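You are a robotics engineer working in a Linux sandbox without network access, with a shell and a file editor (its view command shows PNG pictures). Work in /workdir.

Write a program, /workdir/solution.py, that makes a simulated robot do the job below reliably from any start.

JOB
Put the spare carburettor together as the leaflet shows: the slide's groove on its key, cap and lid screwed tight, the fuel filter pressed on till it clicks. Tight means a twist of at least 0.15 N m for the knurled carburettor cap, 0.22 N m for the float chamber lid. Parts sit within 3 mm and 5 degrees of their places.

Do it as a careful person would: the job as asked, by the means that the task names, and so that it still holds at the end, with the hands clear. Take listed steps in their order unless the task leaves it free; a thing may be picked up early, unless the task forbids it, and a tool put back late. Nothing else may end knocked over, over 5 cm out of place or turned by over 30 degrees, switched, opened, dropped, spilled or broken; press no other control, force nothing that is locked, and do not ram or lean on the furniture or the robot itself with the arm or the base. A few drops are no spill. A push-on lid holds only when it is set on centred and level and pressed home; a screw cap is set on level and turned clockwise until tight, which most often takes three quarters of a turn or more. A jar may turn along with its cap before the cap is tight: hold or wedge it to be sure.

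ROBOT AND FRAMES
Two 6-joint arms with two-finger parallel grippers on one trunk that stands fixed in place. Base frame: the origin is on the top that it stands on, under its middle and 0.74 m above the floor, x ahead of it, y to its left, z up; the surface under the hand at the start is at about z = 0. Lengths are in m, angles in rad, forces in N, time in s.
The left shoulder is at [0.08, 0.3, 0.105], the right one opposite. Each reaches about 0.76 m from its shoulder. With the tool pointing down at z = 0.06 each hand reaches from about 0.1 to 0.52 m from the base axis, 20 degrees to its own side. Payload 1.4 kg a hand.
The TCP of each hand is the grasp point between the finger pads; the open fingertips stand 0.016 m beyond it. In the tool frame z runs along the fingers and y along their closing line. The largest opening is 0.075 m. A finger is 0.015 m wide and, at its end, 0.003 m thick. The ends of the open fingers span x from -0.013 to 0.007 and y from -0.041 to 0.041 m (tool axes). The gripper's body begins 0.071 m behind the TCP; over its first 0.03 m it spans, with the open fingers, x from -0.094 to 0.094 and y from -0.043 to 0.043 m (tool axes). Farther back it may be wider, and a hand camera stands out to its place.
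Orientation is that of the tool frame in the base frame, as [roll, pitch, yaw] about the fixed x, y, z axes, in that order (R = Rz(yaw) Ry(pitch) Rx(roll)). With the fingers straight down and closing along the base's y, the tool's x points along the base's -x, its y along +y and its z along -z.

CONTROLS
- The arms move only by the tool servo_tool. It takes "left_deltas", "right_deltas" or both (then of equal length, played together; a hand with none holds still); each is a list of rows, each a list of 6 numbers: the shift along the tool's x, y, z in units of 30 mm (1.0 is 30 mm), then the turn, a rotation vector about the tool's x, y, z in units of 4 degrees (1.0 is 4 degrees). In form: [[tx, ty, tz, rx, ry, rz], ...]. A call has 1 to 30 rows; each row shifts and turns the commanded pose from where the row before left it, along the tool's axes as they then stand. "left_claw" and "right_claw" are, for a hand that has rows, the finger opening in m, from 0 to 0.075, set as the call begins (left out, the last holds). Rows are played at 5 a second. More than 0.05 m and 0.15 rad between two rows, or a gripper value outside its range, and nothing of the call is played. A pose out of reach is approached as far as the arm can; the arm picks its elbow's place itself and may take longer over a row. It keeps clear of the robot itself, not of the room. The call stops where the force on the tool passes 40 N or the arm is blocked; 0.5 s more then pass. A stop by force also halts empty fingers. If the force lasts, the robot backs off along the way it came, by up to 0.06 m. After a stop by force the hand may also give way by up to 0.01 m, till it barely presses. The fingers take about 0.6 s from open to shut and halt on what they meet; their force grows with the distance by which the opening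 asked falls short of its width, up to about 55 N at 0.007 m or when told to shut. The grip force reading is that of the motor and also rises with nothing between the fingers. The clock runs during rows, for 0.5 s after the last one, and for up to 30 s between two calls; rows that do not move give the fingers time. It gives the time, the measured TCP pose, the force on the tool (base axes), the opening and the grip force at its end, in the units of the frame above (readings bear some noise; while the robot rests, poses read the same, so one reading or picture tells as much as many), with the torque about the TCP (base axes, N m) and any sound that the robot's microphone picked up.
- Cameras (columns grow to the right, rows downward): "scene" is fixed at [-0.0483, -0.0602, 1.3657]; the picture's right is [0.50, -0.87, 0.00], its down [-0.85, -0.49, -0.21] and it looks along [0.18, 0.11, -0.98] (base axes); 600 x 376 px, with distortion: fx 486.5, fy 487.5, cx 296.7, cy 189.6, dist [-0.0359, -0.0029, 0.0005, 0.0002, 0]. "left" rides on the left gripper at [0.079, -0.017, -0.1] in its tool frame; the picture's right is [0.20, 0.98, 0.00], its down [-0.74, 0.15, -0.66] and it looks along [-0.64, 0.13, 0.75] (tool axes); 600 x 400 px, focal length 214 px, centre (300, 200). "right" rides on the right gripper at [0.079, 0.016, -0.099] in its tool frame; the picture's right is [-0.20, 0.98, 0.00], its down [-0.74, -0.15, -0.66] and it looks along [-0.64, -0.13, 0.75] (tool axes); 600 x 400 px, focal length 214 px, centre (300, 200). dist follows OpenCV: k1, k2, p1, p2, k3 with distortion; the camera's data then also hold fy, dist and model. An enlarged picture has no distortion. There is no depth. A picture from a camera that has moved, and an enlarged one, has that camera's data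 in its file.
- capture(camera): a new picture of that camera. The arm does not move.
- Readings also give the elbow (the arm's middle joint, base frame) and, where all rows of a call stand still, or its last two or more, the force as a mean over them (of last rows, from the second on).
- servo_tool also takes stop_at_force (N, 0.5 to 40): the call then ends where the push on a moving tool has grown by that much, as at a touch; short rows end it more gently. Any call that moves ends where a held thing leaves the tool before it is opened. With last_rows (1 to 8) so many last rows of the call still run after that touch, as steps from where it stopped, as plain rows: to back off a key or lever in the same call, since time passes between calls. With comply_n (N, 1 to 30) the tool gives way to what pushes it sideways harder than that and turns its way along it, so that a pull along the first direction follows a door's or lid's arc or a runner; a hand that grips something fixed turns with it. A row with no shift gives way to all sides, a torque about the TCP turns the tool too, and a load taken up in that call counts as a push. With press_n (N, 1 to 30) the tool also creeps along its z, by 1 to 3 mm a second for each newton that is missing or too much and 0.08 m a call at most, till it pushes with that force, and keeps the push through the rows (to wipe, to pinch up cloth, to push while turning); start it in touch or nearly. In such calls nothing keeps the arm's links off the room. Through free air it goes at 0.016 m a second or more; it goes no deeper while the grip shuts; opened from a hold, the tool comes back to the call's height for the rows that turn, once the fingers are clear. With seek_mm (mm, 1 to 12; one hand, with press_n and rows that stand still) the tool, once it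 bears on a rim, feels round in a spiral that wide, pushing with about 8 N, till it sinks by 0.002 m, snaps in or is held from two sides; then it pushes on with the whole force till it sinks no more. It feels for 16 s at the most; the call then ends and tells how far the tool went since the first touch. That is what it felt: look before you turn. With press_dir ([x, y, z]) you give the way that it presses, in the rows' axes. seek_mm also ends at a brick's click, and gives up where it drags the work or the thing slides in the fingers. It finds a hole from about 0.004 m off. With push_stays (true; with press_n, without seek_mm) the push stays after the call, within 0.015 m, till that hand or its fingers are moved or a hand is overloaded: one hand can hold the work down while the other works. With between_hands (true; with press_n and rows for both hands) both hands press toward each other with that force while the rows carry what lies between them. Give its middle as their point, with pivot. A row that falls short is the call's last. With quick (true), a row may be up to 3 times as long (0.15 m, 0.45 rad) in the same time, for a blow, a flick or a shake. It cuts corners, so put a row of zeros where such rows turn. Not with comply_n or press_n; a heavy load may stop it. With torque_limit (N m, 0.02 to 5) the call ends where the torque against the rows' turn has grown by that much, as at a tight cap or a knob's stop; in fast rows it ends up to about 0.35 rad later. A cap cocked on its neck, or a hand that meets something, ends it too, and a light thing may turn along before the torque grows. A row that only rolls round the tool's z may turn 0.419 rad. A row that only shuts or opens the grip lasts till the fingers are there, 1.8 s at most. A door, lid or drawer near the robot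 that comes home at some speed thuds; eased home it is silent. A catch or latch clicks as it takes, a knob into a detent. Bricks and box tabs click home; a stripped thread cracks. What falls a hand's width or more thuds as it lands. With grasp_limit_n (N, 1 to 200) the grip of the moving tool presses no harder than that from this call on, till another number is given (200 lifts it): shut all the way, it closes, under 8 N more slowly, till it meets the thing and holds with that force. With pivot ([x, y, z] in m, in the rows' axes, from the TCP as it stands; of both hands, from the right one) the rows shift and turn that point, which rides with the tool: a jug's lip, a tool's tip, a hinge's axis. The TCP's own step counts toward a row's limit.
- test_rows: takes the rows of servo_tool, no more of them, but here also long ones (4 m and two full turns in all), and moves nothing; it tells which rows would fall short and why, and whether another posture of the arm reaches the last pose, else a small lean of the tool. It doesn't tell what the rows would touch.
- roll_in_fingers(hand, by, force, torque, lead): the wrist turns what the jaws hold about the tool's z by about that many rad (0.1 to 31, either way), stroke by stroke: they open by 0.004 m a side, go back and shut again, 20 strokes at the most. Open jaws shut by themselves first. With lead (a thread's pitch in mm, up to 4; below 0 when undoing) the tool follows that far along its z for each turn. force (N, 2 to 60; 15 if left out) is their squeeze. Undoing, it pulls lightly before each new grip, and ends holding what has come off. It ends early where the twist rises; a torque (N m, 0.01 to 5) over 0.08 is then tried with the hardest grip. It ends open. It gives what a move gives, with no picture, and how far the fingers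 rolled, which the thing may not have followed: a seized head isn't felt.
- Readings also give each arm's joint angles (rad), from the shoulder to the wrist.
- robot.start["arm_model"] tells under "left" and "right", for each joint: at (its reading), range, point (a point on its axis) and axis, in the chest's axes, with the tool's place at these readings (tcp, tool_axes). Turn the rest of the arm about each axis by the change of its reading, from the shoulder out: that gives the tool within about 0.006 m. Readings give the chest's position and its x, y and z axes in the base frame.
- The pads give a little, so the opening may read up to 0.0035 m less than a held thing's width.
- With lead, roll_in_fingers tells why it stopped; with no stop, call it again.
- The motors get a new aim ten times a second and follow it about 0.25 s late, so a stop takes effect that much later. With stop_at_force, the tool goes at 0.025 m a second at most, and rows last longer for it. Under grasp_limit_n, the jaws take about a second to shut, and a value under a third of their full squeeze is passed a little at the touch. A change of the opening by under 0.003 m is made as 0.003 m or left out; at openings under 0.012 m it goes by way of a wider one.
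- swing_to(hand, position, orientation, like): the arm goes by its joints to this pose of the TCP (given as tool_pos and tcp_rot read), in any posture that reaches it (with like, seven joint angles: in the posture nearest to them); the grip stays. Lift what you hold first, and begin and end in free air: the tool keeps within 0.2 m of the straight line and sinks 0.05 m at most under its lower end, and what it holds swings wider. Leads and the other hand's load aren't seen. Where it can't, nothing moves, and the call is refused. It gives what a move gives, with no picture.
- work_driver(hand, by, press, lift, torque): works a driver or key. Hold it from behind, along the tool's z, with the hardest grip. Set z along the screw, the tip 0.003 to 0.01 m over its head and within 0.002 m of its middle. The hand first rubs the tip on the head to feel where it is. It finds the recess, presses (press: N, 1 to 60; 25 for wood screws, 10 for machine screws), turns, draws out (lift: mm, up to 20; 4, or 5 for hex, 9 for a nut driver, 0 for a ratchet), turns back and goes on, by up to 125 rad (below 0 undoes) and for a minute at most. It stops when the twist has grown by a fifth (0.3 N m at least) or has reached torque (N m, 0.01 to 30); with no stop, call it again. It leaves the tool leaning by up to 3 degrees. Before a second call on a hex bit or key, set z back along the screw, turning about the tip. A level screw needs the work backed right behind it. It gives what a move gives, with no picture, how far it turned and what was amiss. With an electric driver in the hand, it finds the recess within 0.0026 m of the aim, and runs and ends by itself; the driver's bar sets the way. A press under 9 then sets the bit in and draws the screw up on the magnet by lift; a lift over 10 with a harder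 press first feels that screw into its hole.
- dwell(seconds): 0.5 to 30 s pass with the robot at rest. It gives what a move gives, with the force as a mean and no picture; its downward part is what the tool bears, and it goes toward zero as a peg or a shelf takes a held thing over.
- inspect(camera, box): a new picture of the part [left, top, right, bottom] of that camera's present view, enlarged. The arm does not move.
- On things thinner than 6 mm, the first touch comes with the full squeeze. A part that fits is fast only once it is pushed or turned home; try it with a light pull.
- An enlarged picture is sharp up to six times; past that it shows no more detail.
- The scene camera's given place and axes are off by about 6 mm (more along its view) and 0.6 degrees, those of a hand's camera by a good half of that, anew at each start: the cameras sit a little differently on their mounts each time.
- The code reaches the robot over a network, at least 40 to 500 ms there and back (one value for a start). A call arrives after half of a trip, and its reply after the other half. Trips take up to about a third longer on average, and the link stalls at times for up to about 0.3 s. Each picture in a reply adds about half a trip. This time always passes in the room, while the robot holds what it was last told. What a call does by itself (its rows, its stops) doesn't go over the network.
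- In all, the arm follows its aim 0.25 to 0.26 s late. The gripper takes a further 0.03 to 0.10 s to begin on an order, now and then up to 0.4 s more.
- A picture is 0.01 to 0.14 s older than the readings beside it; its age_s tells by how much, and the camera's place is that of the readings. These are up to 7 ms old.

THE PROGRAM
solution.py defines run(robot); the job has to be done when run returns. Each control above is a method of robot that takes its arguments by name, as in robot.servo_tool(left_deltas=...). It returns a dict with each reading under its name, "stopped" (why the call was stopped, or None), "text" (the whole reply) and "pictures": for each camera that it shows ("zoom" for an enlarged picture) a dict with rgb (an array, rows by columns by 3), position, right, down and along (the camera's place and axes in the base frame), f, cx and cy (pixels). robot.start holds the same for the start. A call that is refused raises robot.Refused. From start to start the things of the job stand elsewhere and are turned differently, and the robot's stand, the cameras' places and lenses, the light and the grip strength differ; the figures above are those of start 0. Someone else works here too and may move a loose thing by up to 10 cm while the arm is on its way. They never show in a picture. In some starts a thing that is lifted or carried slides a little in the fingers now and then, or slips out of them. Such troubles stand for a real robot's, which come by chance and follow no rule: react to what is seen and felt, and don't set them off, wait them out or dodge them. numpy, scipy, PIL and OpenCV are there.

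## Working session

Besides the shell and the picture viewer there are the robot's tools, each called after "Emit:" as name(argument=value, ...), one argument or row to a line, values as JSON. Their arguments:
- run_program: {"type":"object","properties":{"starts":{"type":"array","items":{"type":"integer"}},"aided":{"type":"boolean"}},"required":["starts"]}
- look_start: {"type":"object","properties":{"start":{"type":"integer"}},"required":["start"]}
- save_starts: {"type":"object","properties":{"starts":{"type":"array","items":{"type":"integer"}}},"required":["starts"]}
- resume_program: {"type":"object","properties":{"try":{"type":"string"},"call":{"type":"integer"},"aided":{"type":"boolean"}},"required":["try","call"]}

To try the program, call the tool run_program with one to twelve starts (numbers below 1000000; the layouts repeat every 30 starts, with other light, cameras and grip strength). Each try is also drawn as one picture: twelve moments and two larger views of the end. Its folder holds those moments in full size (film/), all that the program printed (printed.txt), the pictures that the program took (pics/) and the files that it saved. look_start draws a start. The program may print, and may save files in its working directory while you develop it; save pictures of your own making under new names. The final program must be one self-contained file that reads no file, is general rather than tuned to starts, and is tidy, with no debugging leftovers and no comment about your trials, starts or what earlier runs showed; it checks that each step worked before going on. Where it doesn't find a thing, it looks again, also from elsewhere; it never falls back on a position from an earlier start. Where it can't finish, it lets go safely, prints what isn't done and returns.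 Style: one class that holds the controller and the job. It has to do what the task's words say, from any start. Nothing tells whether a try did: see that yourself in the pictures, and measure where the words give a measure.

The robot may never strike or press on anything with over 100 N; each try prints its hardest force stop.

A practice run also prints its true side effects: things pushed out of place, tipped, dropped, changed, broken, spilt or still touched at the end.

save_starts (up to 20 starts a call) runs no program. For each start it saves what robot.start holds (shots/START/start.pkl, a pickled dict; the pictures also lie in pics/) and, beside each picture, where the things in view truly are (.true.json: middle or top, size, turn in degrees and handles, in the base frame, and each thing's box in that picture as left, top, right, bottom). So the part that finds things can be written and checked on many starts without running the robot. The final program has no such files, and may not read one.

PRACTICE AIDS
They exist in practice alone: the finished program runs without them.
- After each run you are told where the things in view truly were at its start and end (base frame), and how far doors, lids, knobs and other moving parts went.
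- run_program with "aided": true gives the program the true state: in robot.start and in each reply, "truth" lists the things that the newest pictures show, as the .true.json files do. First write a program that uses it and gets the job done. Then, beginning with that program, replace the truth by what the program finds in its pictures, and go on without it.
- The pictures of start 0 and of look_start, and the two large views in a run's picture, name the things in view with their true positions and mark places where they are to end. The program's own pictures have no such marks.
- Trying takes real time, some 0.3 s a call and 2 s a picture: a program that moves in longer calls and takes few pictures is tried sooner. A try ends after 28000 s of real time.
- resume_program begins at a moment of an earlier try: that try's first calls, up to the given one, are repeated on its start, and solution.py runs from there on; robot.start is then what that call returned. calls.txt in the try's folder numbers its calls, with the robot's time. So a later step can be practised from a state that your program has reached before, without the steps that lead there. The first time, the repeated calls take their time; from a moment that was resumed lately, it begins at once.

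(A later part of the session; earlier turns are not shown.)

```bash
cd /workdir && cat src/m_handle.py
```

```text
    # -------------------------------------------------------------- measuring

    def part_view(self, hand, name, T, margin):
        """An enlarged picture of the part, made ready for fitting its edges."""
        points = place(T, hull_points(PARTS[name]['shape']))
        view = self.view(hand, points, margin)
        return spring_view(view, points.mean(0)) if name == 'spring' else view

    def measure_lying(self, hand, name):
        """Measures from close by where the part rests; if it isn't there, it is forgotten."""
        T, thing = self.things.pop(name)
        self.last_seen[name] = T[:3, 3]
        view = self.part_view(hand, name, T, 14)
        view = behind(view, *(item for key, item in self.things.items() if key == 'body' or 'stands' in key))
        loose = 0.02 if tilt_of(T) < 0.05 else 0.08
        leeway = (4, 4, 1, loose, loose, .3)
        fits = [fit_edges([view], thing, start, (1.2, 1, .7, .5, .4, .3), leeway, 0.6)
                for start in [T] + slide_about(view, thing, T[None], 10)]
        T0 = T
        T, score = max(fits, key=lambda fit: fit[1])
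        if name == 'slide' and score > 0.4:
            T = oriented(view, T)
            if tilt_of(T) < 0.7:
                T, score = fit_edges([view], KEYED_SLIDE, T, (.4, .3, .25), leeway, 0.6)
        self.debug('lying ' + name, view, thing, T, score, to_six(inv(T0) @ T) * [1, 1, 1, 57, 57, 57])
        if score > 0.4:
            self.things[name] = (T, thing)
        return name in self.things

    def holding(self, hand):
        """Whether the fingers still have their load; if not, it is forgotten."""
        load = self.arms[hand]['load']
        if load is not None:
            self.last_seen[load['name']] = self.tool(hand)[:3, 3]
        if load is not None and self.gap(hand) < PARTS[load['name']]['width'] - 4.5:
            self.debug('LOST', None, None, None, load['name'], self.gap(hand))
            self.arms[hand]['load'] = None
        return self.arms[hand]['load'] is not None

    def measure_held(self, hand):
        """Measures how the part sits in the fingers; False if it is no longer there."""
        if not self.holding(hand):
            return False
        load, tool = self.arms[hand]['load'], self.tool(hand)
        name, grip = load['name'], load['grip']
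        view = seen_from(tool, behind(self.part_view(hand, name, tool @ grip, 9), self.things['body']))
        thing = KEYED_SLIDE if name == 'slide' and load['keyed'] else PARTS[name]['shape']
        T, score = fit_held(view, thing, grip, PARTS[name]['hold'], -tool[2, :3])
        self.debug('held ' + name, seen_from(inv(tool), view), thing, tool @ T, score, to_six(T @ inv(grip))[3:] * 57, (T - grip)[:3, 3], self.gap(hand), self.state[hand + '_finger_force'])
        if score > 0.35:
            load['grip'] = T
        return True

    def measure_body(self, hand):
        """The body's pose as this hand sees it from where it is."""
        load, thing = self.arms[hand]['load'], self.things['body'][1]
        view = self.view(hand, place(self.body, LANDMARKS), 5)
        if load is not None:
            view = behind(view, (self.tool(hand) @ load['grip'], PARTS[load['name']]['shape']))
        middle = shift(z=75)
        thing = join((inv(middle), thing))
        T, score = fit_edges([view], thing, self.body @ middle, (2, 1.5, 1, 1, .6, .5, .4), (2, 2, 1, .001, .001, .01))
        self.debug('body', view, thing, T, score, to_six(inv(self.body @ middle) @ T) * [1, 1, 1, 57, 57, 57])
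        T = T @ inv(middle)
        if score < 0.42:
            return self.body
        moved = to_six(inv(self.body) @ T)
        if norm(moved[:2]) > 2.5 or abs(moved[5]) > 2 * DEG:
            self.set_body(T)
        return T

    def height_on_site(self, hand, name):
        """Looks at the part's place on the body; gives the height at which it sits there, or None."""
        part = PARTS[name]
        top = place(self.body @ seat_of(name), [part['length'] * Z])[0]
        self.things[name] = (self.body @ seat_of(name), part['shape'])
        for look in range(3):
            if not self.look_down(hand, top, elsewhere=look > 0):
                continue
            body = self.measure_body(hand)
            view = self.part_view(hand, name, body @ seat_of(name, part['seat'] + 5), 8)
            view = behind(view, (body, self.things['body'][1]))
            fits = [fit_edges([view], part['shape'], body @ seat_of(name, z), (.7, .5, .4, .3),
                              (.25, .25, .5, .02, .02, .01), 0.6) for z in np.arange(part['seat'] - 2, part['mouth'] + 1)]
            T, score = max(fits, key=lambda fit: fit[1])
            self.debug('site ' + name, view, part['shape'], T, score, to_six(inv(body @ seat_of(name)) @ T) * [1, 1, 1, 57, 57, 57])
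            if score > 0.4:
                return (inv(body) @ T)[2, 3]
        return None

    # -------------------------------------------------------------- handling

    def settle(self, hand, goal, **options):
        """Goes straight to the true pose and makes up for what the soft joints leave over."""
        arm = self.arms[hand]
        if not self.line(hand, goal, wait=2, **options):
            return False
        want = arm['aim']
        for _ in range(2):
            miss = to_six(inv(self.reading(hand)) @ want)
            if not 0.4 < norm(miss[:3]) < 4:
                break
            self.play(hand, arm['aim'] @ from_six(miss), wait=2)
        self.debug('settle', None, None, None, to_six(inv(self.reading(hand)) @ want) * [1, 1, 1, 57, 57, 57])
        arm['aim'] = want
        return norm((self.reading(hand) - want)[:3, 3]) < 4

    def rise(self, hand, by):
        return self.line(hand, shift(z=by) @ self.tool(hand), 6, wait=2)

    def let_go(self, hand):
        name = self.arms[hand]['load']['name']
        self.arms[hand]['load'] = None
        self.set_gap(hand, PARTS[name]['width'] + 8)

    def pick(self, hand, name, grasp):
        """Takes the part with that grasp and lifts it; False if it has to be found or planned anew."""
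        arm, part, planned = self.arms[hand], PARTS[name], self.things[name][0]
        roomy = self.pick_ease(hand, name, (planned @ grasp)[None], 16, 2)[0] > -np.inf
        gap = part['width'] + (16 if roomy else 8)
        self.make_way(hand)
        self.set_gap(hand, gap, grasp_limit_n=200)
        if not self.travel(hand, solve(arm, planned @ grasp @ shift(z=-BACK))):
            return False
        for back in (14, 0):
            ready = self.measure_lying(hand, name)
            if ready:
                T = self.things[name][0]
                moved = to_six(inv(planned) @ T)
                ready = (norm(moved[:3]) < 12 and norm(moved[3:]) < 12 * DEG
                         and self.pick_ease(hand, name, (T @ grasp)[None], least=0)[0] > -np.inf
                         and self.settle(hand, T @ grasp @ shift(z=-back), step=8))
            if not ready:
                self.line(hand, planned @ grasp @ shift(z=-BACK))
                return False
        taken = self.tool(hand)
        self.play(hand, [], wait=8, gap=0, grasp_limit_n=part['squeeze'])
        self.debug('grip', None, None, None, self.gap(hand), self.state[hand + '_finger_force'])
        if abs(self.gap(hand) - part['width'] + 1) > 3:
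            self.set_gap(hand, gap)
            self.line(hand, taken @ shift(z=-BACK))
            return False
        grip = inv(taken) @ self.things.pop(name)[0]
        grip[1, 3] -= place(grip, [part['hold'] * Z])[0, 1]
        arm['load'] = dict(name=name, grip=grip, points=hull_points(part['shape']), taken=taken, keyed=tilt_of(T) < 0.7)
        self.rise(hand, LIFT)
        return self.measure_held(hand)

    def lay_down(self, hand, rest=None):
        """Lays the held part down at that pose, or else where it was taken."""
        arm = self.arms[hand]
        load = arm['load']
        name, tool = load['name'], shift(z=1) @ load['taken']
        if rest is not None:
            goals = rest @ turn(Z, YAWS[:1 if name == 'slide' and load['keyed'] else None])
            merit = self.pick_ease(hand, name, goals @ inv(load['grip']), least=0)
            rest = goals[merit.argmax()] if merit.max() > -np.inf else None
            tool = tool if rest is None else rest @ inv(load['grip'])
        self.travel(hand, solve(arm, shift(z=LIFT) @ tool))
        if not self.measure_held(hand):
            return
        tool = tool if rest is None else rest @ inv(load['grip'])
        self.settle(hand, shift(z=6) @ tool, step=8)
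        self.line(hand, shift(z=-0.7) @ tool, 2, wait=2)
        self.things[name] = (self.tool(hand) @ load['grip'], PARTS[name]['shape'])
        self.let_go(hand)
        self.line(hand, tool @ shift(z=-BACK), 8, wait=2)
        self.measure_lying(hand, name)

    def sink(self, hand, start, goal):
        """Lowers the tool in short steps; False as soon as something holds it back."""
        lags = [(self.tool(hand) - start)[2, 3]]
        for T in steps(start, goal, 1.6, 0.1):
            self.follow(hand, T)
            lags.append((self.tool(hand) - T)[2, 3])
            if self.state['stopped'] or lags[-1] > np.median(lags) + 2.2:
                self.debug('blocked', None, None, None, (T - goal)[2, 3], np.array(lags))
                return False
        self.debug('sunk', None, None, None, np.array(lags))
        return True

    def press(self, hand, tool_at_height):
        """Presses the held part straight down, harder and harder, then eases off; True if it clicked.

        Each soft joint is sent past its place by as much as its share of the push bends it.
        """
        arm = self.arms[hand]
        grip = arm['load']['grip']

        def pushing(force):
            off = inv(tool_at_height(0) @ grip) @ self.tool(hand) @ grip
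            q = solve(arm, tool_at_height(off[2, 3]))
            heights = [(tool_at(arm, q + step * np.eye(6), arm['errors']) @ grip)[:, 2, 3] for step in (0, 0.001)]
            return tool_at(arm, q - np.multiply.outer(force, np.subtract(*heights) / -STIFFNESS)), off

        for force in np.arange(2, 36, 2.0):
            steady = self.play(hand, pushing(force)[0], wait=3)
            clicked, off = 'snap' in self.state['text'], pushing(force)[1]
            self.press_line(hand, force, off)
            if clicked or not steady or norm(off[:2, 3]) > 6 or tilt_of(off) > 12 * DEG:
                break
        self.play(hand, pushing(np.linspace(force * steady, 0, 8))[0], wait=3)
        return clicked or 'snap' in self.state['text']

    def insert(self, hand):
        """Sets the held part into or onto its place; False if it is still held or lost."""
        arm = self.arms[hand]
        load = arm['load']
        name, part = load['name'], PARTS[load['name']]
        spins = turn(Z, YAWS[:1 if name == 'slide' else None])
        merit, drops = self.seat_ease(hand, name, spins @ inv(load['grip']), least=0)
        spin, drop = spins[merit.argmax()], drops[merit.argmax()]
        self.debug('seat ease', None, None, None, merit.max(), drop)
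        if merit.max() == -np.inf:
            return False
        if not self.travel(hand, solve(arm, self.body @ seat_of(name, part['mouth'] + 10) @ spin @ inv(load['grip']))):
            self.debug('NO WAY')
            return False
        for ahead, aside in NUDGES[:None if name == 'needle' else 5]:
            ways = unit(self.tool(hand)[:3, 1] * (1, 1, 0))
            nudge = pose((aside * ways + ahead * np.cross(ways, Z)) * (1.6 if name == 'needle' else 0.8))
            if name == 'slide':
                spin = turn(Z, 4 * DEG * (ahead + 2 * aside))

            def tool_at_height(z):
                return nudge @ body @ seat_of(name, z) @ spin @ inv(load['grip'])

            for over in (4, 2.5):
                body = self.measure_body(hand)
                if not self.measure_held(hand):
                    return False
                self.settle(hand, tool_at_height(part['mouth'] + over), step=5)
            sunk = self.sink(hand, tool_at_height(part['mouth'] + over), tool_at_height(drop + 8 * (name == 'filter')))
            clicked = name == 'filter' and self.press(hand, tool_at_height)
            if not self.measure_held(hand):
                return False
            high = (inv(body @ seat_of(name, drop)) @ self.tool(hand) @ load['grip'])[2, 3]
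            self.debug('inserted', None, None, None, high, drop, clicked)
            if clicked or name != 'filter' and high < (3.5 if sunk else 1.5):
                self.let_go(hand)
                self.rise(hand, 22)
                return True
            self.rise(hand, part['mouth'] + 6 - drop - high)
        return False

    # -------------------------------------------------------------- screwing

    def screw_tool(self, axis, z, yaw):
        """The tool's pose about a cap whose lower end is at the height z."""
        return axis @ shift(z=z + 7.5) @ turn(Z, yaw) @ DOWN @ shift(0, 0, -12.5)

    def stroke_range(self, hand, name):
        """The longest run of yaws through which the open hand turns freely about the part, clockwise."""
        part, yaws = PARTS[name], np.arange(360, -360, -5) * DEG
        free = np.ones(len(yaws), bool)
        for z, margin, least in ((part['seat'], 0, 1.5), (part['seat'], 15, 2.5), (part['seat'] + 22, 8, 3)):
            tools = self.screw_tool(self.body @ part['site'], z, yaws)
            free &= self.feasible(hand, tools, part['width'] + margin, least, without=(name,), slack=0.08)[1]
        runs = np.split(np.arange(len(yaws)), np.flatnonzero(np.diff(free)) + 1)
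        return max((yaws[run] for run in runs if free[run[0]]), key=len, default=yaws[:0])[:45]

    def twist(self, hand):
        return self.state[hand + '_wrist_torque'][2]

    def turned_from(self, hand, axis, yaw):
        """How far the tool has turned clockwise about the axis from that yaw."""
        return (yaw - np.arctan2(*(inv(axis) @ self.tool(hand) @ DOWN)[1::-1, 0]) + 0.3) % (2 * PI) - 0.3

    def tighten(self, hand, name, tools, idle):
        """Goes through the tool poses while the twist lasts; True once that is well over what the part needs."""
        for step, tool in enumerate(tools):
            self.follow(hand, tool, wait=2)
            self.state_line(hand, 'tighten')
            twist = self.twist(hand) - idle
            if twist > PARTS[name]['twist'] + (0.17 if step < 25 else 0.05):
                return True
            if step > 3 and twist < 0.08:
                break
        return False

    def screw(self, name):
        """Turns the part on its neck down, stroke by stroke, until it is tight; False if it isn't there."""
        part = PARTS[name]
        hand, yaws = max(((hand, self.stroke_range(hand, name)) for hand in self.HANDS), key=lambda item: len(item[1]))
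        self.debug('strokes', None, None, None, hand, np.degrees(yaws[[0, -1]]))
        z, gap = part['drops'][0], part['width'] + 9
        self.things[name] = (self.body @ seat_of(name, z), part['shape'])
        self.make_way(hand)
        self.set_gap(hand, gap, grasp_limit_n=200)
        if len(yaws) < 8 or not self.travel(
                hand, solve(self.arms[hand], self.screw_tool(self.body @ part['site'], z + 22, yaws[0]))):
            raise Trouble(f'no hand can turn the {name}')
        way = np.linspace(yaws[0], yaws[-1], int((yaws[0] - yaws[-1]) / 0.135) + 2)
        turned, idle, tight = 0.0, [0.06], False
        for _ in range(int(6 * 2 * PI / np.ptp(way))):
            if self.measure_lying(hand, name):
                axis = shift(*self.things[name][0][:2, 3]) @ pose(R=self.body[:3, :3])
            elif not turned:
                break
            self.settle(hand, self.screw_tool(axis, z, way[0]), step=6)
            self.play(hand, [], wait=5, gap=0)
            sunk = np.maximum(z - (way[0] - way) / (2 * PI), part['seat'])
            free = self.follow(hand, self.screw_tool(axis, sunk - 0.4, way)[1:], torque_limit=part['twist'] + 0.1)
            self.state_line(hand, 'stroke')
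            stroke = self.turned_from(hand, axis, way[0])
            turned += stroke
            z = max(z - stroke / (2 * PI), part['seat'])
            if free:
                idle.append(self.twist(hand))
            else:
                onward = np.arange(way[0] - stroke - 2 * DEG, way[-1], -2 * DEG)
                tight = self.tighten(hand, name, self.screw_tool(axis, z - 0.4, onward), np.median(idle))
            self.set_gap(hand, gap)
            self.things[name] = (axis @ shift(z=z), part['shape'])
            self.debug('turned', None, None, None, turned / DEG, z, tight, np.median(idle))
            if tight:
                break
            back = way[way[0] - way < max(self.turned_from(hand, axis, way[0]), 0.01)][::-1]
            self.follow(hand, self.screw_tool(axis, z, back), wait=2)
        self.rise(hand, 22)
        if turned and not tight:
            raise Trouble(f'the {name} turns without getting tight')
        return tight
```

```bash
cd /workdir && cat devtail.py x9.py x10.py mk.sh lg.sh sh.py ed.py off.py
```

```text
# ---- development only
import pickle, time as _time
np.set_printoptions(precision=2, suppress=True, linewidth=200)
LOG=[]; CALLS=[0]; BUDGET=[1100]
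def pack(view):
    return dict(jpg=cv2.imencode('.png',(view['rgb']*255+.5).astype(np.uint8))[1],**{k:v for k,v in view.items() if k not in('rgb','soft')})
def _debug(self,tag,view=None,thing=None,T=None,*rest):
    print('%5.0f #%d'%(self.state['time_s'],CALLS[0]),tag,*['%.2f'%r if isinstance(r,float) else r for r in rest])
    if view is not None:
        LOG.append(dict(tag=tag,view=pack(view),thing=thing,T=T,rest=rest,t=self.state['time_s'],truth=dict(TRUTH),body=self.body,tools={h:self.tool(h) for h in self.arms},gaps={h:self.gap(h) for h in self.arms}))
Assembler.debug=_debug
TRUTH={}
def watch(robot):
    def wrapped(f,name):
        def g(**kw):
            if CALLS[0]>BUDGET[0]: raise RuntimeError('call budget')
            r=f(**kw); CALLS[0]+=1
            if 'heard' in r['text']: print('   HEARD #%d'%CALLS[0],[l for l in r['text'].split('\n') if 'heard' in l])
            for t in r.get('truth') or []: TRUTH[t['name']]=t
            if r.get('stopped') or 'out of reach' in r['text']: print('   !',name,r.get('stopped'),[l for l in r['text'].split('\n') if 'reach' in l])
            return r
        return g
    class R: pass
    w=R(); w.start=robot.start; w.Refused=robot.Refused
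    for t in robot.start.get('truth') or []: TRUTH[t['name']]=t
    for n in('servo_tool','capture','inspect','dwell','roll_in_fingers','test_rows','swing_to'): setattr(w,n,wrapped(getattr(robot,n),n))
    return w
def dump(a):
    pickle.dump(dict(log=LOG,arms=a.arms,body=a.body,truth=TRUTH,things=a.things,extra={k:v for k,v in a.__dict__.items() if k not in('robot','state','arms','body','things')}),open('log.pkl','wb'))
SHORT=dict(slide='throttle slide',needle='jet needle',spring='slide spring',cap='knurled carburettor cap',float='brass float',washer='red fibre washer',lid='float chamber lid',filter='fuel filter')
def restore(a,path):
    D=pickle.load(open(path,'rb')); a.body=D['body']; a.things=D['things']; a.__dict__.update(D['extra'])
    a.arms=D['arms']
    for h in a.arms: a.arms[h]['aim']=a.reading(h); a.arms[h].setdefault('snags',[])
def true_pose(a,n):
    t=TRUTH[n]; c=np.array(TRUTH['spare carburettor']['centre'])*[1000,1000,0]
    return a.body@pose(np.array(t['centre'])*1000-c)@turn(Z,(t['yaw']+90)*DEG),t
def from_truth(a,only=None):
    flat=lambda T:shift(z=-T[2,3])@T
    a.things['leaflet']=(flat(true_pose(a,'carburettor leaflet')[0])@shift(-100),LEAFLET)
    for h,n in(('left','slide parts board'),('right','float parts board')): a.things[h+' board']=(flat(true_pose(a,n)[0]),BOARD); a.things[h+' stands']=(flat(true_pose(a,n)[0]),STANDS[h])
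    for k,n in SHORT.items():
        if n in TRUTH and k not in a.fitted and only in(None,k):
            T,t=true_pose(a,n)
            if t['tilt']>80: T=T@turn(Z,-PI/2)@turn(Y,PI/2)
            a.things[k]=(T@shift(z=-PARTS[k]['length']/2),PARTS[k]['shape'])
    if 'needle' not in a.things and 'needle' not in a.fitted and only is None: a.things['needle']=(a.things['left board'][0]@NEEDLE_STAND,PARTS['needle']['shape'])
def tell(a,k):
    t=TRUTH.get(SHORT[k]); c=np.array(TRUTH['spare carburettor']['centre'])*[1000,1000,0]
    if t: print('   TRUE',k,np.array(t['centre'])*1000-c,'yaw',t['yaw'],'tilt',t['tilt'],t['foot_top_z'],{x:t[x] for x in t if x not in('name','centre','size','yaw','tilt','foot_top_z','box')})
def state(a,h,tag=''):
    s=a.state; print('   %s %.0f'%(tag,s['time_s']),h,'tool',place(inv(a.body),[a.tool(h)[:3,3]])[0],'lag',(a.arms[h]['aim']-a.reading(h))[:3,3],'F',s[h+'_force'],s.get(h+'_mean force'),'T',s[h+'_wrist_torque'],'gap %.1f'%a.gap(h),s[h+'_finger_force'],[l for l in s['text'].split('\n') if 'sound' in l or 'heard' in l])
def resumed(robot,run,s):
    st=pickle.load(open(f'/workdir/shots/{s}/start.pkl','rb')); w=watch(robot); now=w.start; w.start=st
    a=Assembler(w); a.state=now; p=f'/workdir/runs/{run:03d}_start{s}/log.pkl'; restore(a,p)
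    for k,v in pickle.load(open(p,'rb'))['truth'].items(): TRUTH.setdefault(k,v)
    return a

Assembler.state_line=lambda a,h,tag:state(a,h,tag)
def _soft(a,name,height):
    print('CHECK FAILED',name,height); tell(a,name); t=TRUTH.get(SHORT[name]); return False
Assembler.soft_check=_soft
def truth_search(a,name):
    h=a.active or 'left'; a.set_gap(h,0); a.park(h)
    TRUTH.pop(SHORT[name],None)
    a.robot.capture(camera='scene')
    for h in a.HANDS:
        if SHORT[name] not in TRUTH: a.view(h)
    if SHORT[name] not in TRUTH: raise Trouble('no truth for '+name)
    from_truth(a,name); print('FROM TRUTH',name); tell(a,name)
if not hasattr(Assembler,'search'): Assembler.search=truth_search
def press_line(a,h,force,off):
    arm=a.arms[h]; q=a.angles(h); T=tool_at(arm,q); M=tool_at(arm,q+1e-4*np.eye(6))
    J=np.c_[(M[:,:3,3]-T[:3,3])/1000,to_six(M@inv(T))[:,3:]]/1e-4
    F=a.state.get(h+'_mean force') or a.state[h+'_force']
    print('   press %d'%force,'off',to_six(off)*[1,1,1,57,57,57],'F',F,'dq',((angles_of(arm,arm['aim'])-q)*1000).round(),'tau',-J@np.r_[a.state[h+'_force'],a.state[h+'_wrist_torque']])
Assembler.press_line=press_line

import sys,traceback,contextlib
def guarded(a,f,tail=6):
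    with open('out.txt','w') as o, contextlib.redirect_stdout(o):
        try: f()
        except Exception: print(traceback.format_exc()[-700:])
    dump(a); L=open('out.txt').read().strip().split('\n')
    print(a.fitted,*[l[:150] for l in L[-tail:] if tail],sep='\n')
def resumed2(robot,run,s,after,call=0):
    st=pickle.load(open(f'/workdir/shots/{s}/start.pkl','rb')); w=watch(robot); now=w.start; w.start=st; CALLS[0]=call
    a=Assembler(w); a.state=now; p=f'/workdir/runs/{run:03d}_start{s}/after_{after}.pkl'; restore(a,p)
    for k,v in pickle.load(open(p,'rb'))['truth'].items(): TRUTH.setdefault(k,v)
    return a
def checkpoint(a,n):
    print('CHECKPOINT',n,CALLS[0])
    pickle.dump(dict(log=[],arms=a.arms,body=a.body,truth=TRUTH,things=a.things,extra={k:v for k,v in a.__dict__.items() if k not in('robot','state','arms','body','things')}),open(f'after_{n}.pkl','wb'))
def errs(a):
    o=[]
    for k,n in SHORT.items():
        if k in a.things and n in TRUTH:
            T=a.things[k][0]; P,t=true_pose(a,n); e=place(T,[PARTS[k]['length']/2*Z])[0]-P[:3,3]
            if norm(e)>5 or abs(tilt_of(T)/DEG-t['tilt'])>5: o.append('%s %s tilt %.0f/%.0f'%(k,e.round(),tilt_of(T)/DEG,t['tilt']))
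    for k,n,dx in(('left board','slide parts board',0),('right board','float parts board',0),('leaflet','carburettor leaflet',92)):
        if k in a.things and n in TRUTH:
            e=to_six(inv(true_pose(a,n)[0])@a.things[k][0]@shift(dx))[[0,1,5]]*(1,1,57)
            if np.abs(e).max()>5: o.append('%s %s'%(k,e.round()))
    print('ERRS',CALLS[0],o)
def start_no():
    import os,re
    m=re.search(r'start(\d+)',os.getcwd())
    return int(m.group(1)) if m else None
def start_match(robot):
    for s in range(20):
        st=pickle.load(open(f'/workdir/shots/{s}/start.pkl','rb'))
        if np.allclose(st['pictures']['scene']['position'],robot.start['pictures']['scene']['position'],atol=1e-4): return s
def quick(robot,run=27):
    """fresh start with the calibration of an earlier run on the same start"""
    s=start_match(robot); a=Assembler(watch(robot)); restore(a,f'/workdir/runs/{run:03d}_start{s}/after_prepare.pkl')
    for h in a.HANDS: a.park(h)
    return a,s
def run(robot):
    a=Assembler(watch(robot))
    def f():
        try:
            try: a.prepare()
            finally: errs(a)
            checkpoint(a,'prepare'); del LOG[:]
            for n in PARTS:
                print('=======',n); a.fit(n); tell(a,n); checkpoint(a,n)
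        except Trouble as e: print('TROUBLE',e)
        a.clear_away()
    guarded(a,f,2)
def run(robot):
    a,s=quick(robot)
    def f():
        a.examine('washer'); hand,grasp,rest=a.plan('washer'); arm=a.arms[hand]
        a.make_way(hand); a.set_gap(hand,66,grasp_limit_n=200)
        a.travel(hand,solve(arm,a.things['washer'][0]@grasp@shift(z=-BACK)))
        for back in (14,0):
            a.measure_lying(hand,'washer'); a.settle(hand,a.things['washer'][0]@grasp@shift(z=-back),step=8)
        if s in (0,3,5):
            a.play(hand,[],wait=8,gap=0,grasp_limit_n=2); r=[(a.gap(hand),a.state[hand+'_finger_force'])]
        else:
            r=[]
            for g in (55,{8:50.4,10:49.8,14:49.2}[s]):
                a.play(hand,[],wait=6,gap=g); r.append((g,a.gap(hand),a.state[hand+'_finger_force']))
            a.rise(hand,10); tell(a,'washer'); a.view(hand); tell(a,'washer'); a.rise(hand,-9.5)
        a.set_gap(hand,66); a.rise(hand,40); print(r)
    guarded(a,f,3)
#!/bin/bash
cd /workdir; cat src/*.py devtail.py $1 > solution.py; python3 -c "import ast;ast.parse(open('/workdir/solution.py').read())"
#!/bin/bash
# lg.sh RUN START PART [head]
awk -v p="======= $3" '/^=======/{on=($0==p)} on' /workdir/runs/$(printf %03d $1)_start$2/out.txt | grep -v -E " (settle|scores|wide|survey)" | cut -c1-${W:-190} | head -${4:-60}
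from dv import *
n=int(sys.argv[1]); s=None if len(sys.argv)<3 or sys.argv[2]=='-' else int(sys.argv[2]); L=load(n,s)['log']
sel=sys.argv[3] if len(sys.argv)>3 else ':'
if sel[0] in '-:0123456789[': L=eval('L[%s]'%sel) if ':' in sel else [L[i] for i in eval(sel+',')]
else: L=[e for e in L if any(k in e['tag'] for k in sel.split(','))]
if len(sys.argv)>4: L=eval('L[%s]'%sys.argv[4])
cols=min(len(L),4 if len(L)>6 else 3); show(L,cols=cols,scale=.62 if cols==4 else .8,r=.8); print(len(L))
def sub(path, old, new):
    s=open(path).read(); assert s.count(old)==1, (path, s.count(old), old[:70]); open(path,'w').write(s.replace(old,new))
def cut(path, a, b, new):
    s=open(path).read(); i=s.index(a); j=s.index(b,i+1) if b else len(s); open(path,'w').write(s[:i]+new+s[j:])
# offline Assembler from a saved log
from dv import *
exec(compile(''.join(open(f).read() for f in sorted(glob.glob('/workdir/src/[i-z]_*.py'))),'k','exec'))
exec(open('/workdir/devtail.py').read())
class Fake:
    def __init__(s,n): s.start=pickle.load(open(f'/workdir/shots/{n}/start.pkl','rb'))
def offline(run,s):
    a=Assembler(Fake(s)); p=f'/workdir/runs/{run:03d}_start{s}/log.pkl'; restore(a,p); TRUTH.clear(); TRUTH.update(pickle.load(open(p,'rb'))['truth'])
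    a.state=dict(a.state)
    for h,sg in a.HANDS.items():
        arm=a.arms[h]; T=tool_at(arm,solve(arm,shift(*arm['links'][0,:2])@turn(Z,0.3*sg)@shift(250,0,200)@turn(Y,-0.3)@DOWN))
        a.state[h+'_tool_pos']=T[:3,3]/1000; a.state[h+'_tcp_rot']=Rotation.from_matrix(T[:3,:3]).as_euler('xyz')
    return a
```

```bash
cd /workdir && ls runs | tail -20; for d in runs/028_*; do echo $d; tail -1 $d/out.txt; done; for s in 3 7 8; do ./lg.sh 27 $s washer 30; done; cat dv.py
```

```text
026_start6
026_start7
027_start0
027_start1
027_start10
027_start13
027_start14
027_start19
027_start2
027_start3
027_start5
027_start7
027_start8
027_start9
028_start0
028_start10
028_start14
028_start3
028_start5
028_start8
runs/028_start0
[(50.7, 4.6)]
runs/028_start10
[(55, 54.699999999999996, 0.1), (49.8, 49.6, 13.3)]
runs/028_start14
[(55, 55.0, 0.1), (49.2, 49.7, 4.2)]
runs/028_start3
[(50.6, 5.3)]
runs/028_start5
[(50.5, 5.9)]
runs/028_start8
[(55, 55.199999999999996, 0.1), (50.4, 50.8, 2.7)]
======= washer
  930 #453 spot 0.78 washer [ 230.9  -293.55   18.  ] 2.56
  930 #453 plan washer right [0. 0.] 14.50 0.32 0.23 None
  943 #456 lying washer 0.71 [ 0.08  0.02 -0.48  1.66  2.16 -3.63]
  948 #460 lying washer 0.71 [-0.38 -0.31  0.29  0.17  0.14 -0.3 ]
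  955 #463 grip 50.20 6.10
  957 #465 held washer 0.64 [0.26 0.04 0.  ] [ 0.56 -0.13 -0.65] 50.20 5.50
  957 #465 seat ease 0.84 66
  965 #467 body 0.53 [-0.81 -0.48 -0.91  0.03  0.03  0.15]
  965 #468 held washer 0.64 [-0.13 -0.55 -0.01] [-0.22 -0.04  0.38] 50.20 6.20
  971 #472 body 0.49 [ 0.08 -1.02 -0.54  0.06  0.03 -0.12]
  971 #473 held washer 0.68 [-0.17  0.14 -0.01] [ 0.01 -0.06 -0.06] 50.20 5.60
  983 #481 sunk [-0.59  0.37  0.56  0.11 -0.15  0.03]
  983 #482 held washer 0.80 [ 3.7  -0.17  0.24] [-0.42 -0.12 -1.71] 50.20 4.00
  983 #482 inserted 1.73 66 False
  990 #486 body 0.50 [-1.32 -0.45 -0.66 -0.02 -0.03  0.09]
  990 #487 site washer 0.92 [ 0.12  0.24  0.4  -0.05 -1.3  -0.  ]
   TRUE washer [  0. -32.  63.] yaw -124.0 tilt 0 [0.062, 0.064] {}
CHECKPOINT washer 487
======= washer
  721 #395 spot 0.76 washer [ 304.33 -396.82   18.  ] 8.08
  721 #395 plan washer right [340.   5.] 14.50 0.13 0.18 None
  730 #398 lying washer 0.70 [ 1.63 -0.95 -1.51  6.8   4.28 -1.41]
  735 #402 lying washer 0.72 [-1.01  0.47  0.73  0.42  0.16 -1.26]
  742 #406 grip 50.50 5.50
  744 #408 held washer 0.64 [0.17 0.02 0.1 ] [ 0.49 -0.08  0.76] 50.50 5.90
  744 #408 seat ease 0.77 66
  752 #410 body 0.56 [-1.24  0.27 -1.17 -0.07  0.06  0.09]
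  752 #411 held washer 0.60 [-0.32  0.06 -0.19] [ 0.03 -0.03  0.04] 50.50 5.90
  754 #413 body 0.53 [-1.18  0.43 -0.92 -0.08  0.06  0.16]
  754 #414 held washer 0.64 [0.08 0.09 0.04] [ 0.03  0.02 -0.05] 50.50 5.60
  763 #421 sunk [-0.13  0.12 -0.1   0.27  0.63  0.38]
  763 #422 held washer 0.80 [ 0.34 -8.4   0.45] [-0.01 -0.04 -0.65] 50.50 4.70
  763 #422 inserted 1.03 66 False
  769 #426 body 0.53 [-0.53 -0.29  0.37 -0.   -0.02  0.22]
  769 #427 site washer 0.75 [-0.01  0.14  3.64 -6.46 -0.23 -0.  ]
   TRUE washer [  0. -31.  67.] yaw -136.0 tilt 10 [0.06, 0.074] {}
CHECKPOINT washer 427
======= washer
  728 #398 spot 0.72 washer [ 309.49 -235.38   18.  ] 1.17
  728 #398 plan washer right [0. 0.] 13.00 0.14 0.33 None
  739 #401 lying washer 0.68 [ 0.43  1.96 -2.13 -0.3  -0.52  0.3 ]
  744 #405 lying washer 0.68 [-0.23  0.86 -0.18 -0.34 -0.15  0.51]
  751 #409 grip 50.60 5.90
  754 #411 held washer 0.63 [ 0.24 -0.42  0.01] [ 0.32 -0.13  0.26] 50.60 6.00
  754 #411 seat ease 0.47 66
  761 #413 body 0.52 [-0.93 -0.31  0.14 -0.01  0.03  0.16]
  761 #414 held washer 0.61 [-0.26  0.07 -0.01] [-0.01  0.01  0.05] 50.60 6.90
  766 #418 body 0.51 [-1.55  0.05  0.47  0.03  0.02  0.23]
  766 #419 held washer 0.63 [-0.76  0.88  0.02] [ 0.12 -0.14 -0.37] 50.60 6.10
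  776 #427 sunk [-0.23  1.32  0.78  0.65  0.01 -0.02]
  776 #428 held washer 0.79 [-0.43 -9.22 -0.32] [-0.09  0.09 -0.35] 50.60 5.30
  776 #428 inserted 0.33 66 False
  783 #432 body 0.48 [ 0.58 -0.63  0.42  0.01 -0.01 -0.07]
  783 #433 site washer 0.64 [-0.98 -0.03  4.13 -5.49 -2.83 -0.01]
   TRUE washer [ -1. -31.  67.] yaw -140.0 tilt 10 [0.062, 0.073] {}
CHECKPOINT washer 433
# offline helpers
import pickle,glob,os,sys,json,time
for f in sorted(glob.glob('/workdir/src/[a-h]_*.py')): exec(compile(open(f).read(),f,'exec'))
np.set_printoptions(precision=2,suppress=True,linewidth=200)
def load(n,s=None,name='log.pkl'):
    f=glob.glob(f'/workdir/runs/{n:03d}_start{"*" if s is None else s}/{name}')[0]; return pickle.load(open(f,'rb'))
def cam_of(p): return from_six(to_six(pose(1000*np.array(p['position']),np.array([p['right'],p['down'],p['along']]).T)))
def read_of(r,h): return pose(1000*np.array(r[h+'_tool_pos']),Rotation.from_euler('xyz',r[h+'_tcp_rot']).as_matrix())
def tile(ims,out='/workdir/v/a.png',cols=3,scale=1):
    ims=[(np.clip(i,0,1)*255).astype(np.uint8) if i.dtype!=np.uint8 else i for i in ims]
    ims=[np.dstack([i]*3) if i.ndim==2 else i for i in ims]
    if scale!=1: ims=[cv2.resize(i,None,fx=scale,fy=scale,interpolation=cv2.INTER_AREA if scale<1 else cv2.INTER_CUBIC) for i in ims]
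    h=max(i.shape[0] for i in ims);w=max(i.shape[1] for i in ims);rows=-(-len(ims)//cols)
    M=np.zeros((h*rows,w*cols,3),np.uint8)
    for k,i in enumerate(ims): M[k//cols*h:k//cols*h+i.shape[0],k%cols*w:k%cols*w+i.shape[1]]=i
    cv2.imwrite(out,M[:,:,::-1])
def im8(view,gain=1): return (np.clip(view['rgb']*gain,0,1)*255).astype(np.uint8)
def dots(im,uv,col=(0,255,0),r=0):
    for u,v in uv:
        if abs(u)<1e4 and abs(v)<1e4:
            if r==0:
                if 0<=round(v)<im.shape[0] and 0<=round(u)<im.shape[1]: im[round(v),round(u)]=col
            else: cv2.circle(im,(int(round(u*8)),int(round(v*8))),int(r*8),col,-1,cv2.LINE_AA,3)
    return im
def draw(view,thing,T,im=None,col=(0,255,0),sp=1.0,r=0,gain=1):
    return dots(im8(view,gain) if im is None else im,edges_in(view,thing,T,sp)[1],col,r)
def text(im,s,y=14): cv2.putText(im,s,(3,y),0,0.5,(255,255,0),1,cv2.LINE_AA); return im
def bundle(g,free,obs,poses,sigmas,leeway=(20,20,20,.3,.3,.3),sp=1.0,gl=3.0,verbose=True):
    """obs: (fn(g)->shape, view, pose index)"""
    g=dict(g); nf=len(free); n=nf+6*len(poses); start=[T.copy() for T in poses]; g0=np.array([g[f] for f in free])
    stiff=np.r_[np.full(nf,1/gl**2),np.tile(1/np.array(leeway,float)**2,len(poses))]
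    from scipy.spatial import cKDTree
    for sg in sigmas:
        A=[];r=[];W=[]
        for fn,view,k in obs:
            T=poses[k]; m=fn(g); P,miss,ch,w=edge_terms(view,m,T,sg,sp)
            if len(P)==0: continue
            a=np.zeros((len(P),n)); eye=place(inv(T),[view['camera'][:3,3]])[0]
            for i,f in enumerate(free):
                m2=dict(fn({**g,f:g[f]+.02}),tubes=[],hulls=[]); Q,D=outline(m2,eye,sp); Q=place(T,Q); D=D@T[:3,:3].T
                j=cKDTree(Q).query(P)[1]; d=Q[j]-P; d-=D[j]*(d*D[j]).sum(1)[:,None]; d[norm(d,axis=1)>0.1]=0
                a[:,i]=(d*ch).sum(1)/.02
            a[:,nf+6*k:nf+6*k+6]=np.c_[ch,np.cross(P-T[:3,3],ch)]
            from scipy import sparse
            A.append(sparse.csr_matrix(a));r.append(miss);W.append(w)
        A=sparse.vstack(A).tocsr();r=np.concatenate(r);W=np.concatenate(W);d=np.zeros(n)
        gone=np.r_[np.array([g[f] for f in free])-g0,np.concatenate([np.r_[T[:3,3]-S[:3,3],to_six(T@inv(S))[3:]] for T,S in zip(poses,start)])]
        for _ in range(6):
            w=W/(1+4*(r-A@d)**2); H=(A.T@A.multiply(w[:,None])).toarray()+np.diag(stiff); d=np.linalg.solve(H,A.T@(w*r)-stiff*gone)
        for i,f in enumerate(free): g[f]+=d[i]
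        for k,T in enumerate(poses):
            e=d[nf+6*k:nf+6*k+6]; poses[k]=pose(T[:3,3]+e[:3],from_six(e)[:3,:3]@T[:3,:3])
    if verbose:
        sd=np.sqrt(np.diag(inv(H)))[:nf]; print('score %.2f'%w.mean(),' '.join('%s=%.2f(%.2f)'%(f,g[f],s) for f,s in zip(free,sd)))
    return g
def unpack(v):
    return make_view(dict(rgb=cv2.imdecode(v['jpg'],1),f=v['f'],cx=v['centre'][0]+.5,cy=v['centre'][1]+.5),v['camera'],v['cover'])
def show(L,cols=4,scale=.6,gain=1.2,out='/workdir/v/a.png',r=1):
    ims=[]
    for e in L:
        v=unpack(e['view']); im=draw(v,e['thing'],e['T'],gain=gain,r=r,sp=1.5) if e['thing'] is not None else im8(v,gain)
        im=cv2.resize(im,None,fx=scale,fy=scale,interpolation=cv2.INTER_AREA)
        ims.append(text(im,'%d %s %s'%(e['t'],e['tag'],' '.join('%.2f'%x for x in e['rest'] if isinstance(x,float)))))
    tile(ims,out,cols)
SHORT=dict(slide='throttle slide',needle='jet needle',spring='slide spring',cap='knurled carburettor cap',float='brass float',washer='red fibre washer',lid='float chamber lid',filter='fuel filter')
def true_at(e,name):
    t=e['truth'][name]; c=np.array(e['truth']['spare carburettor']['centre'])*[1000,1000,0]
    return place(e['body'],[np.array(t['centre'])*1000-c])[0],t
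def closeups(name,run=12):
    out=[]
    for f in sorted(glob.glob(f'/workdir/runs/{run:03d}_start*/log.pkl')):
        s=int(f.split('start')[1].split('/')[0])
        out+=[dict(e,s=s) for e in pickle.load(open(f,'rb'))['log'] if e['tag']==SHORT.get(name,name)]
    return out
```

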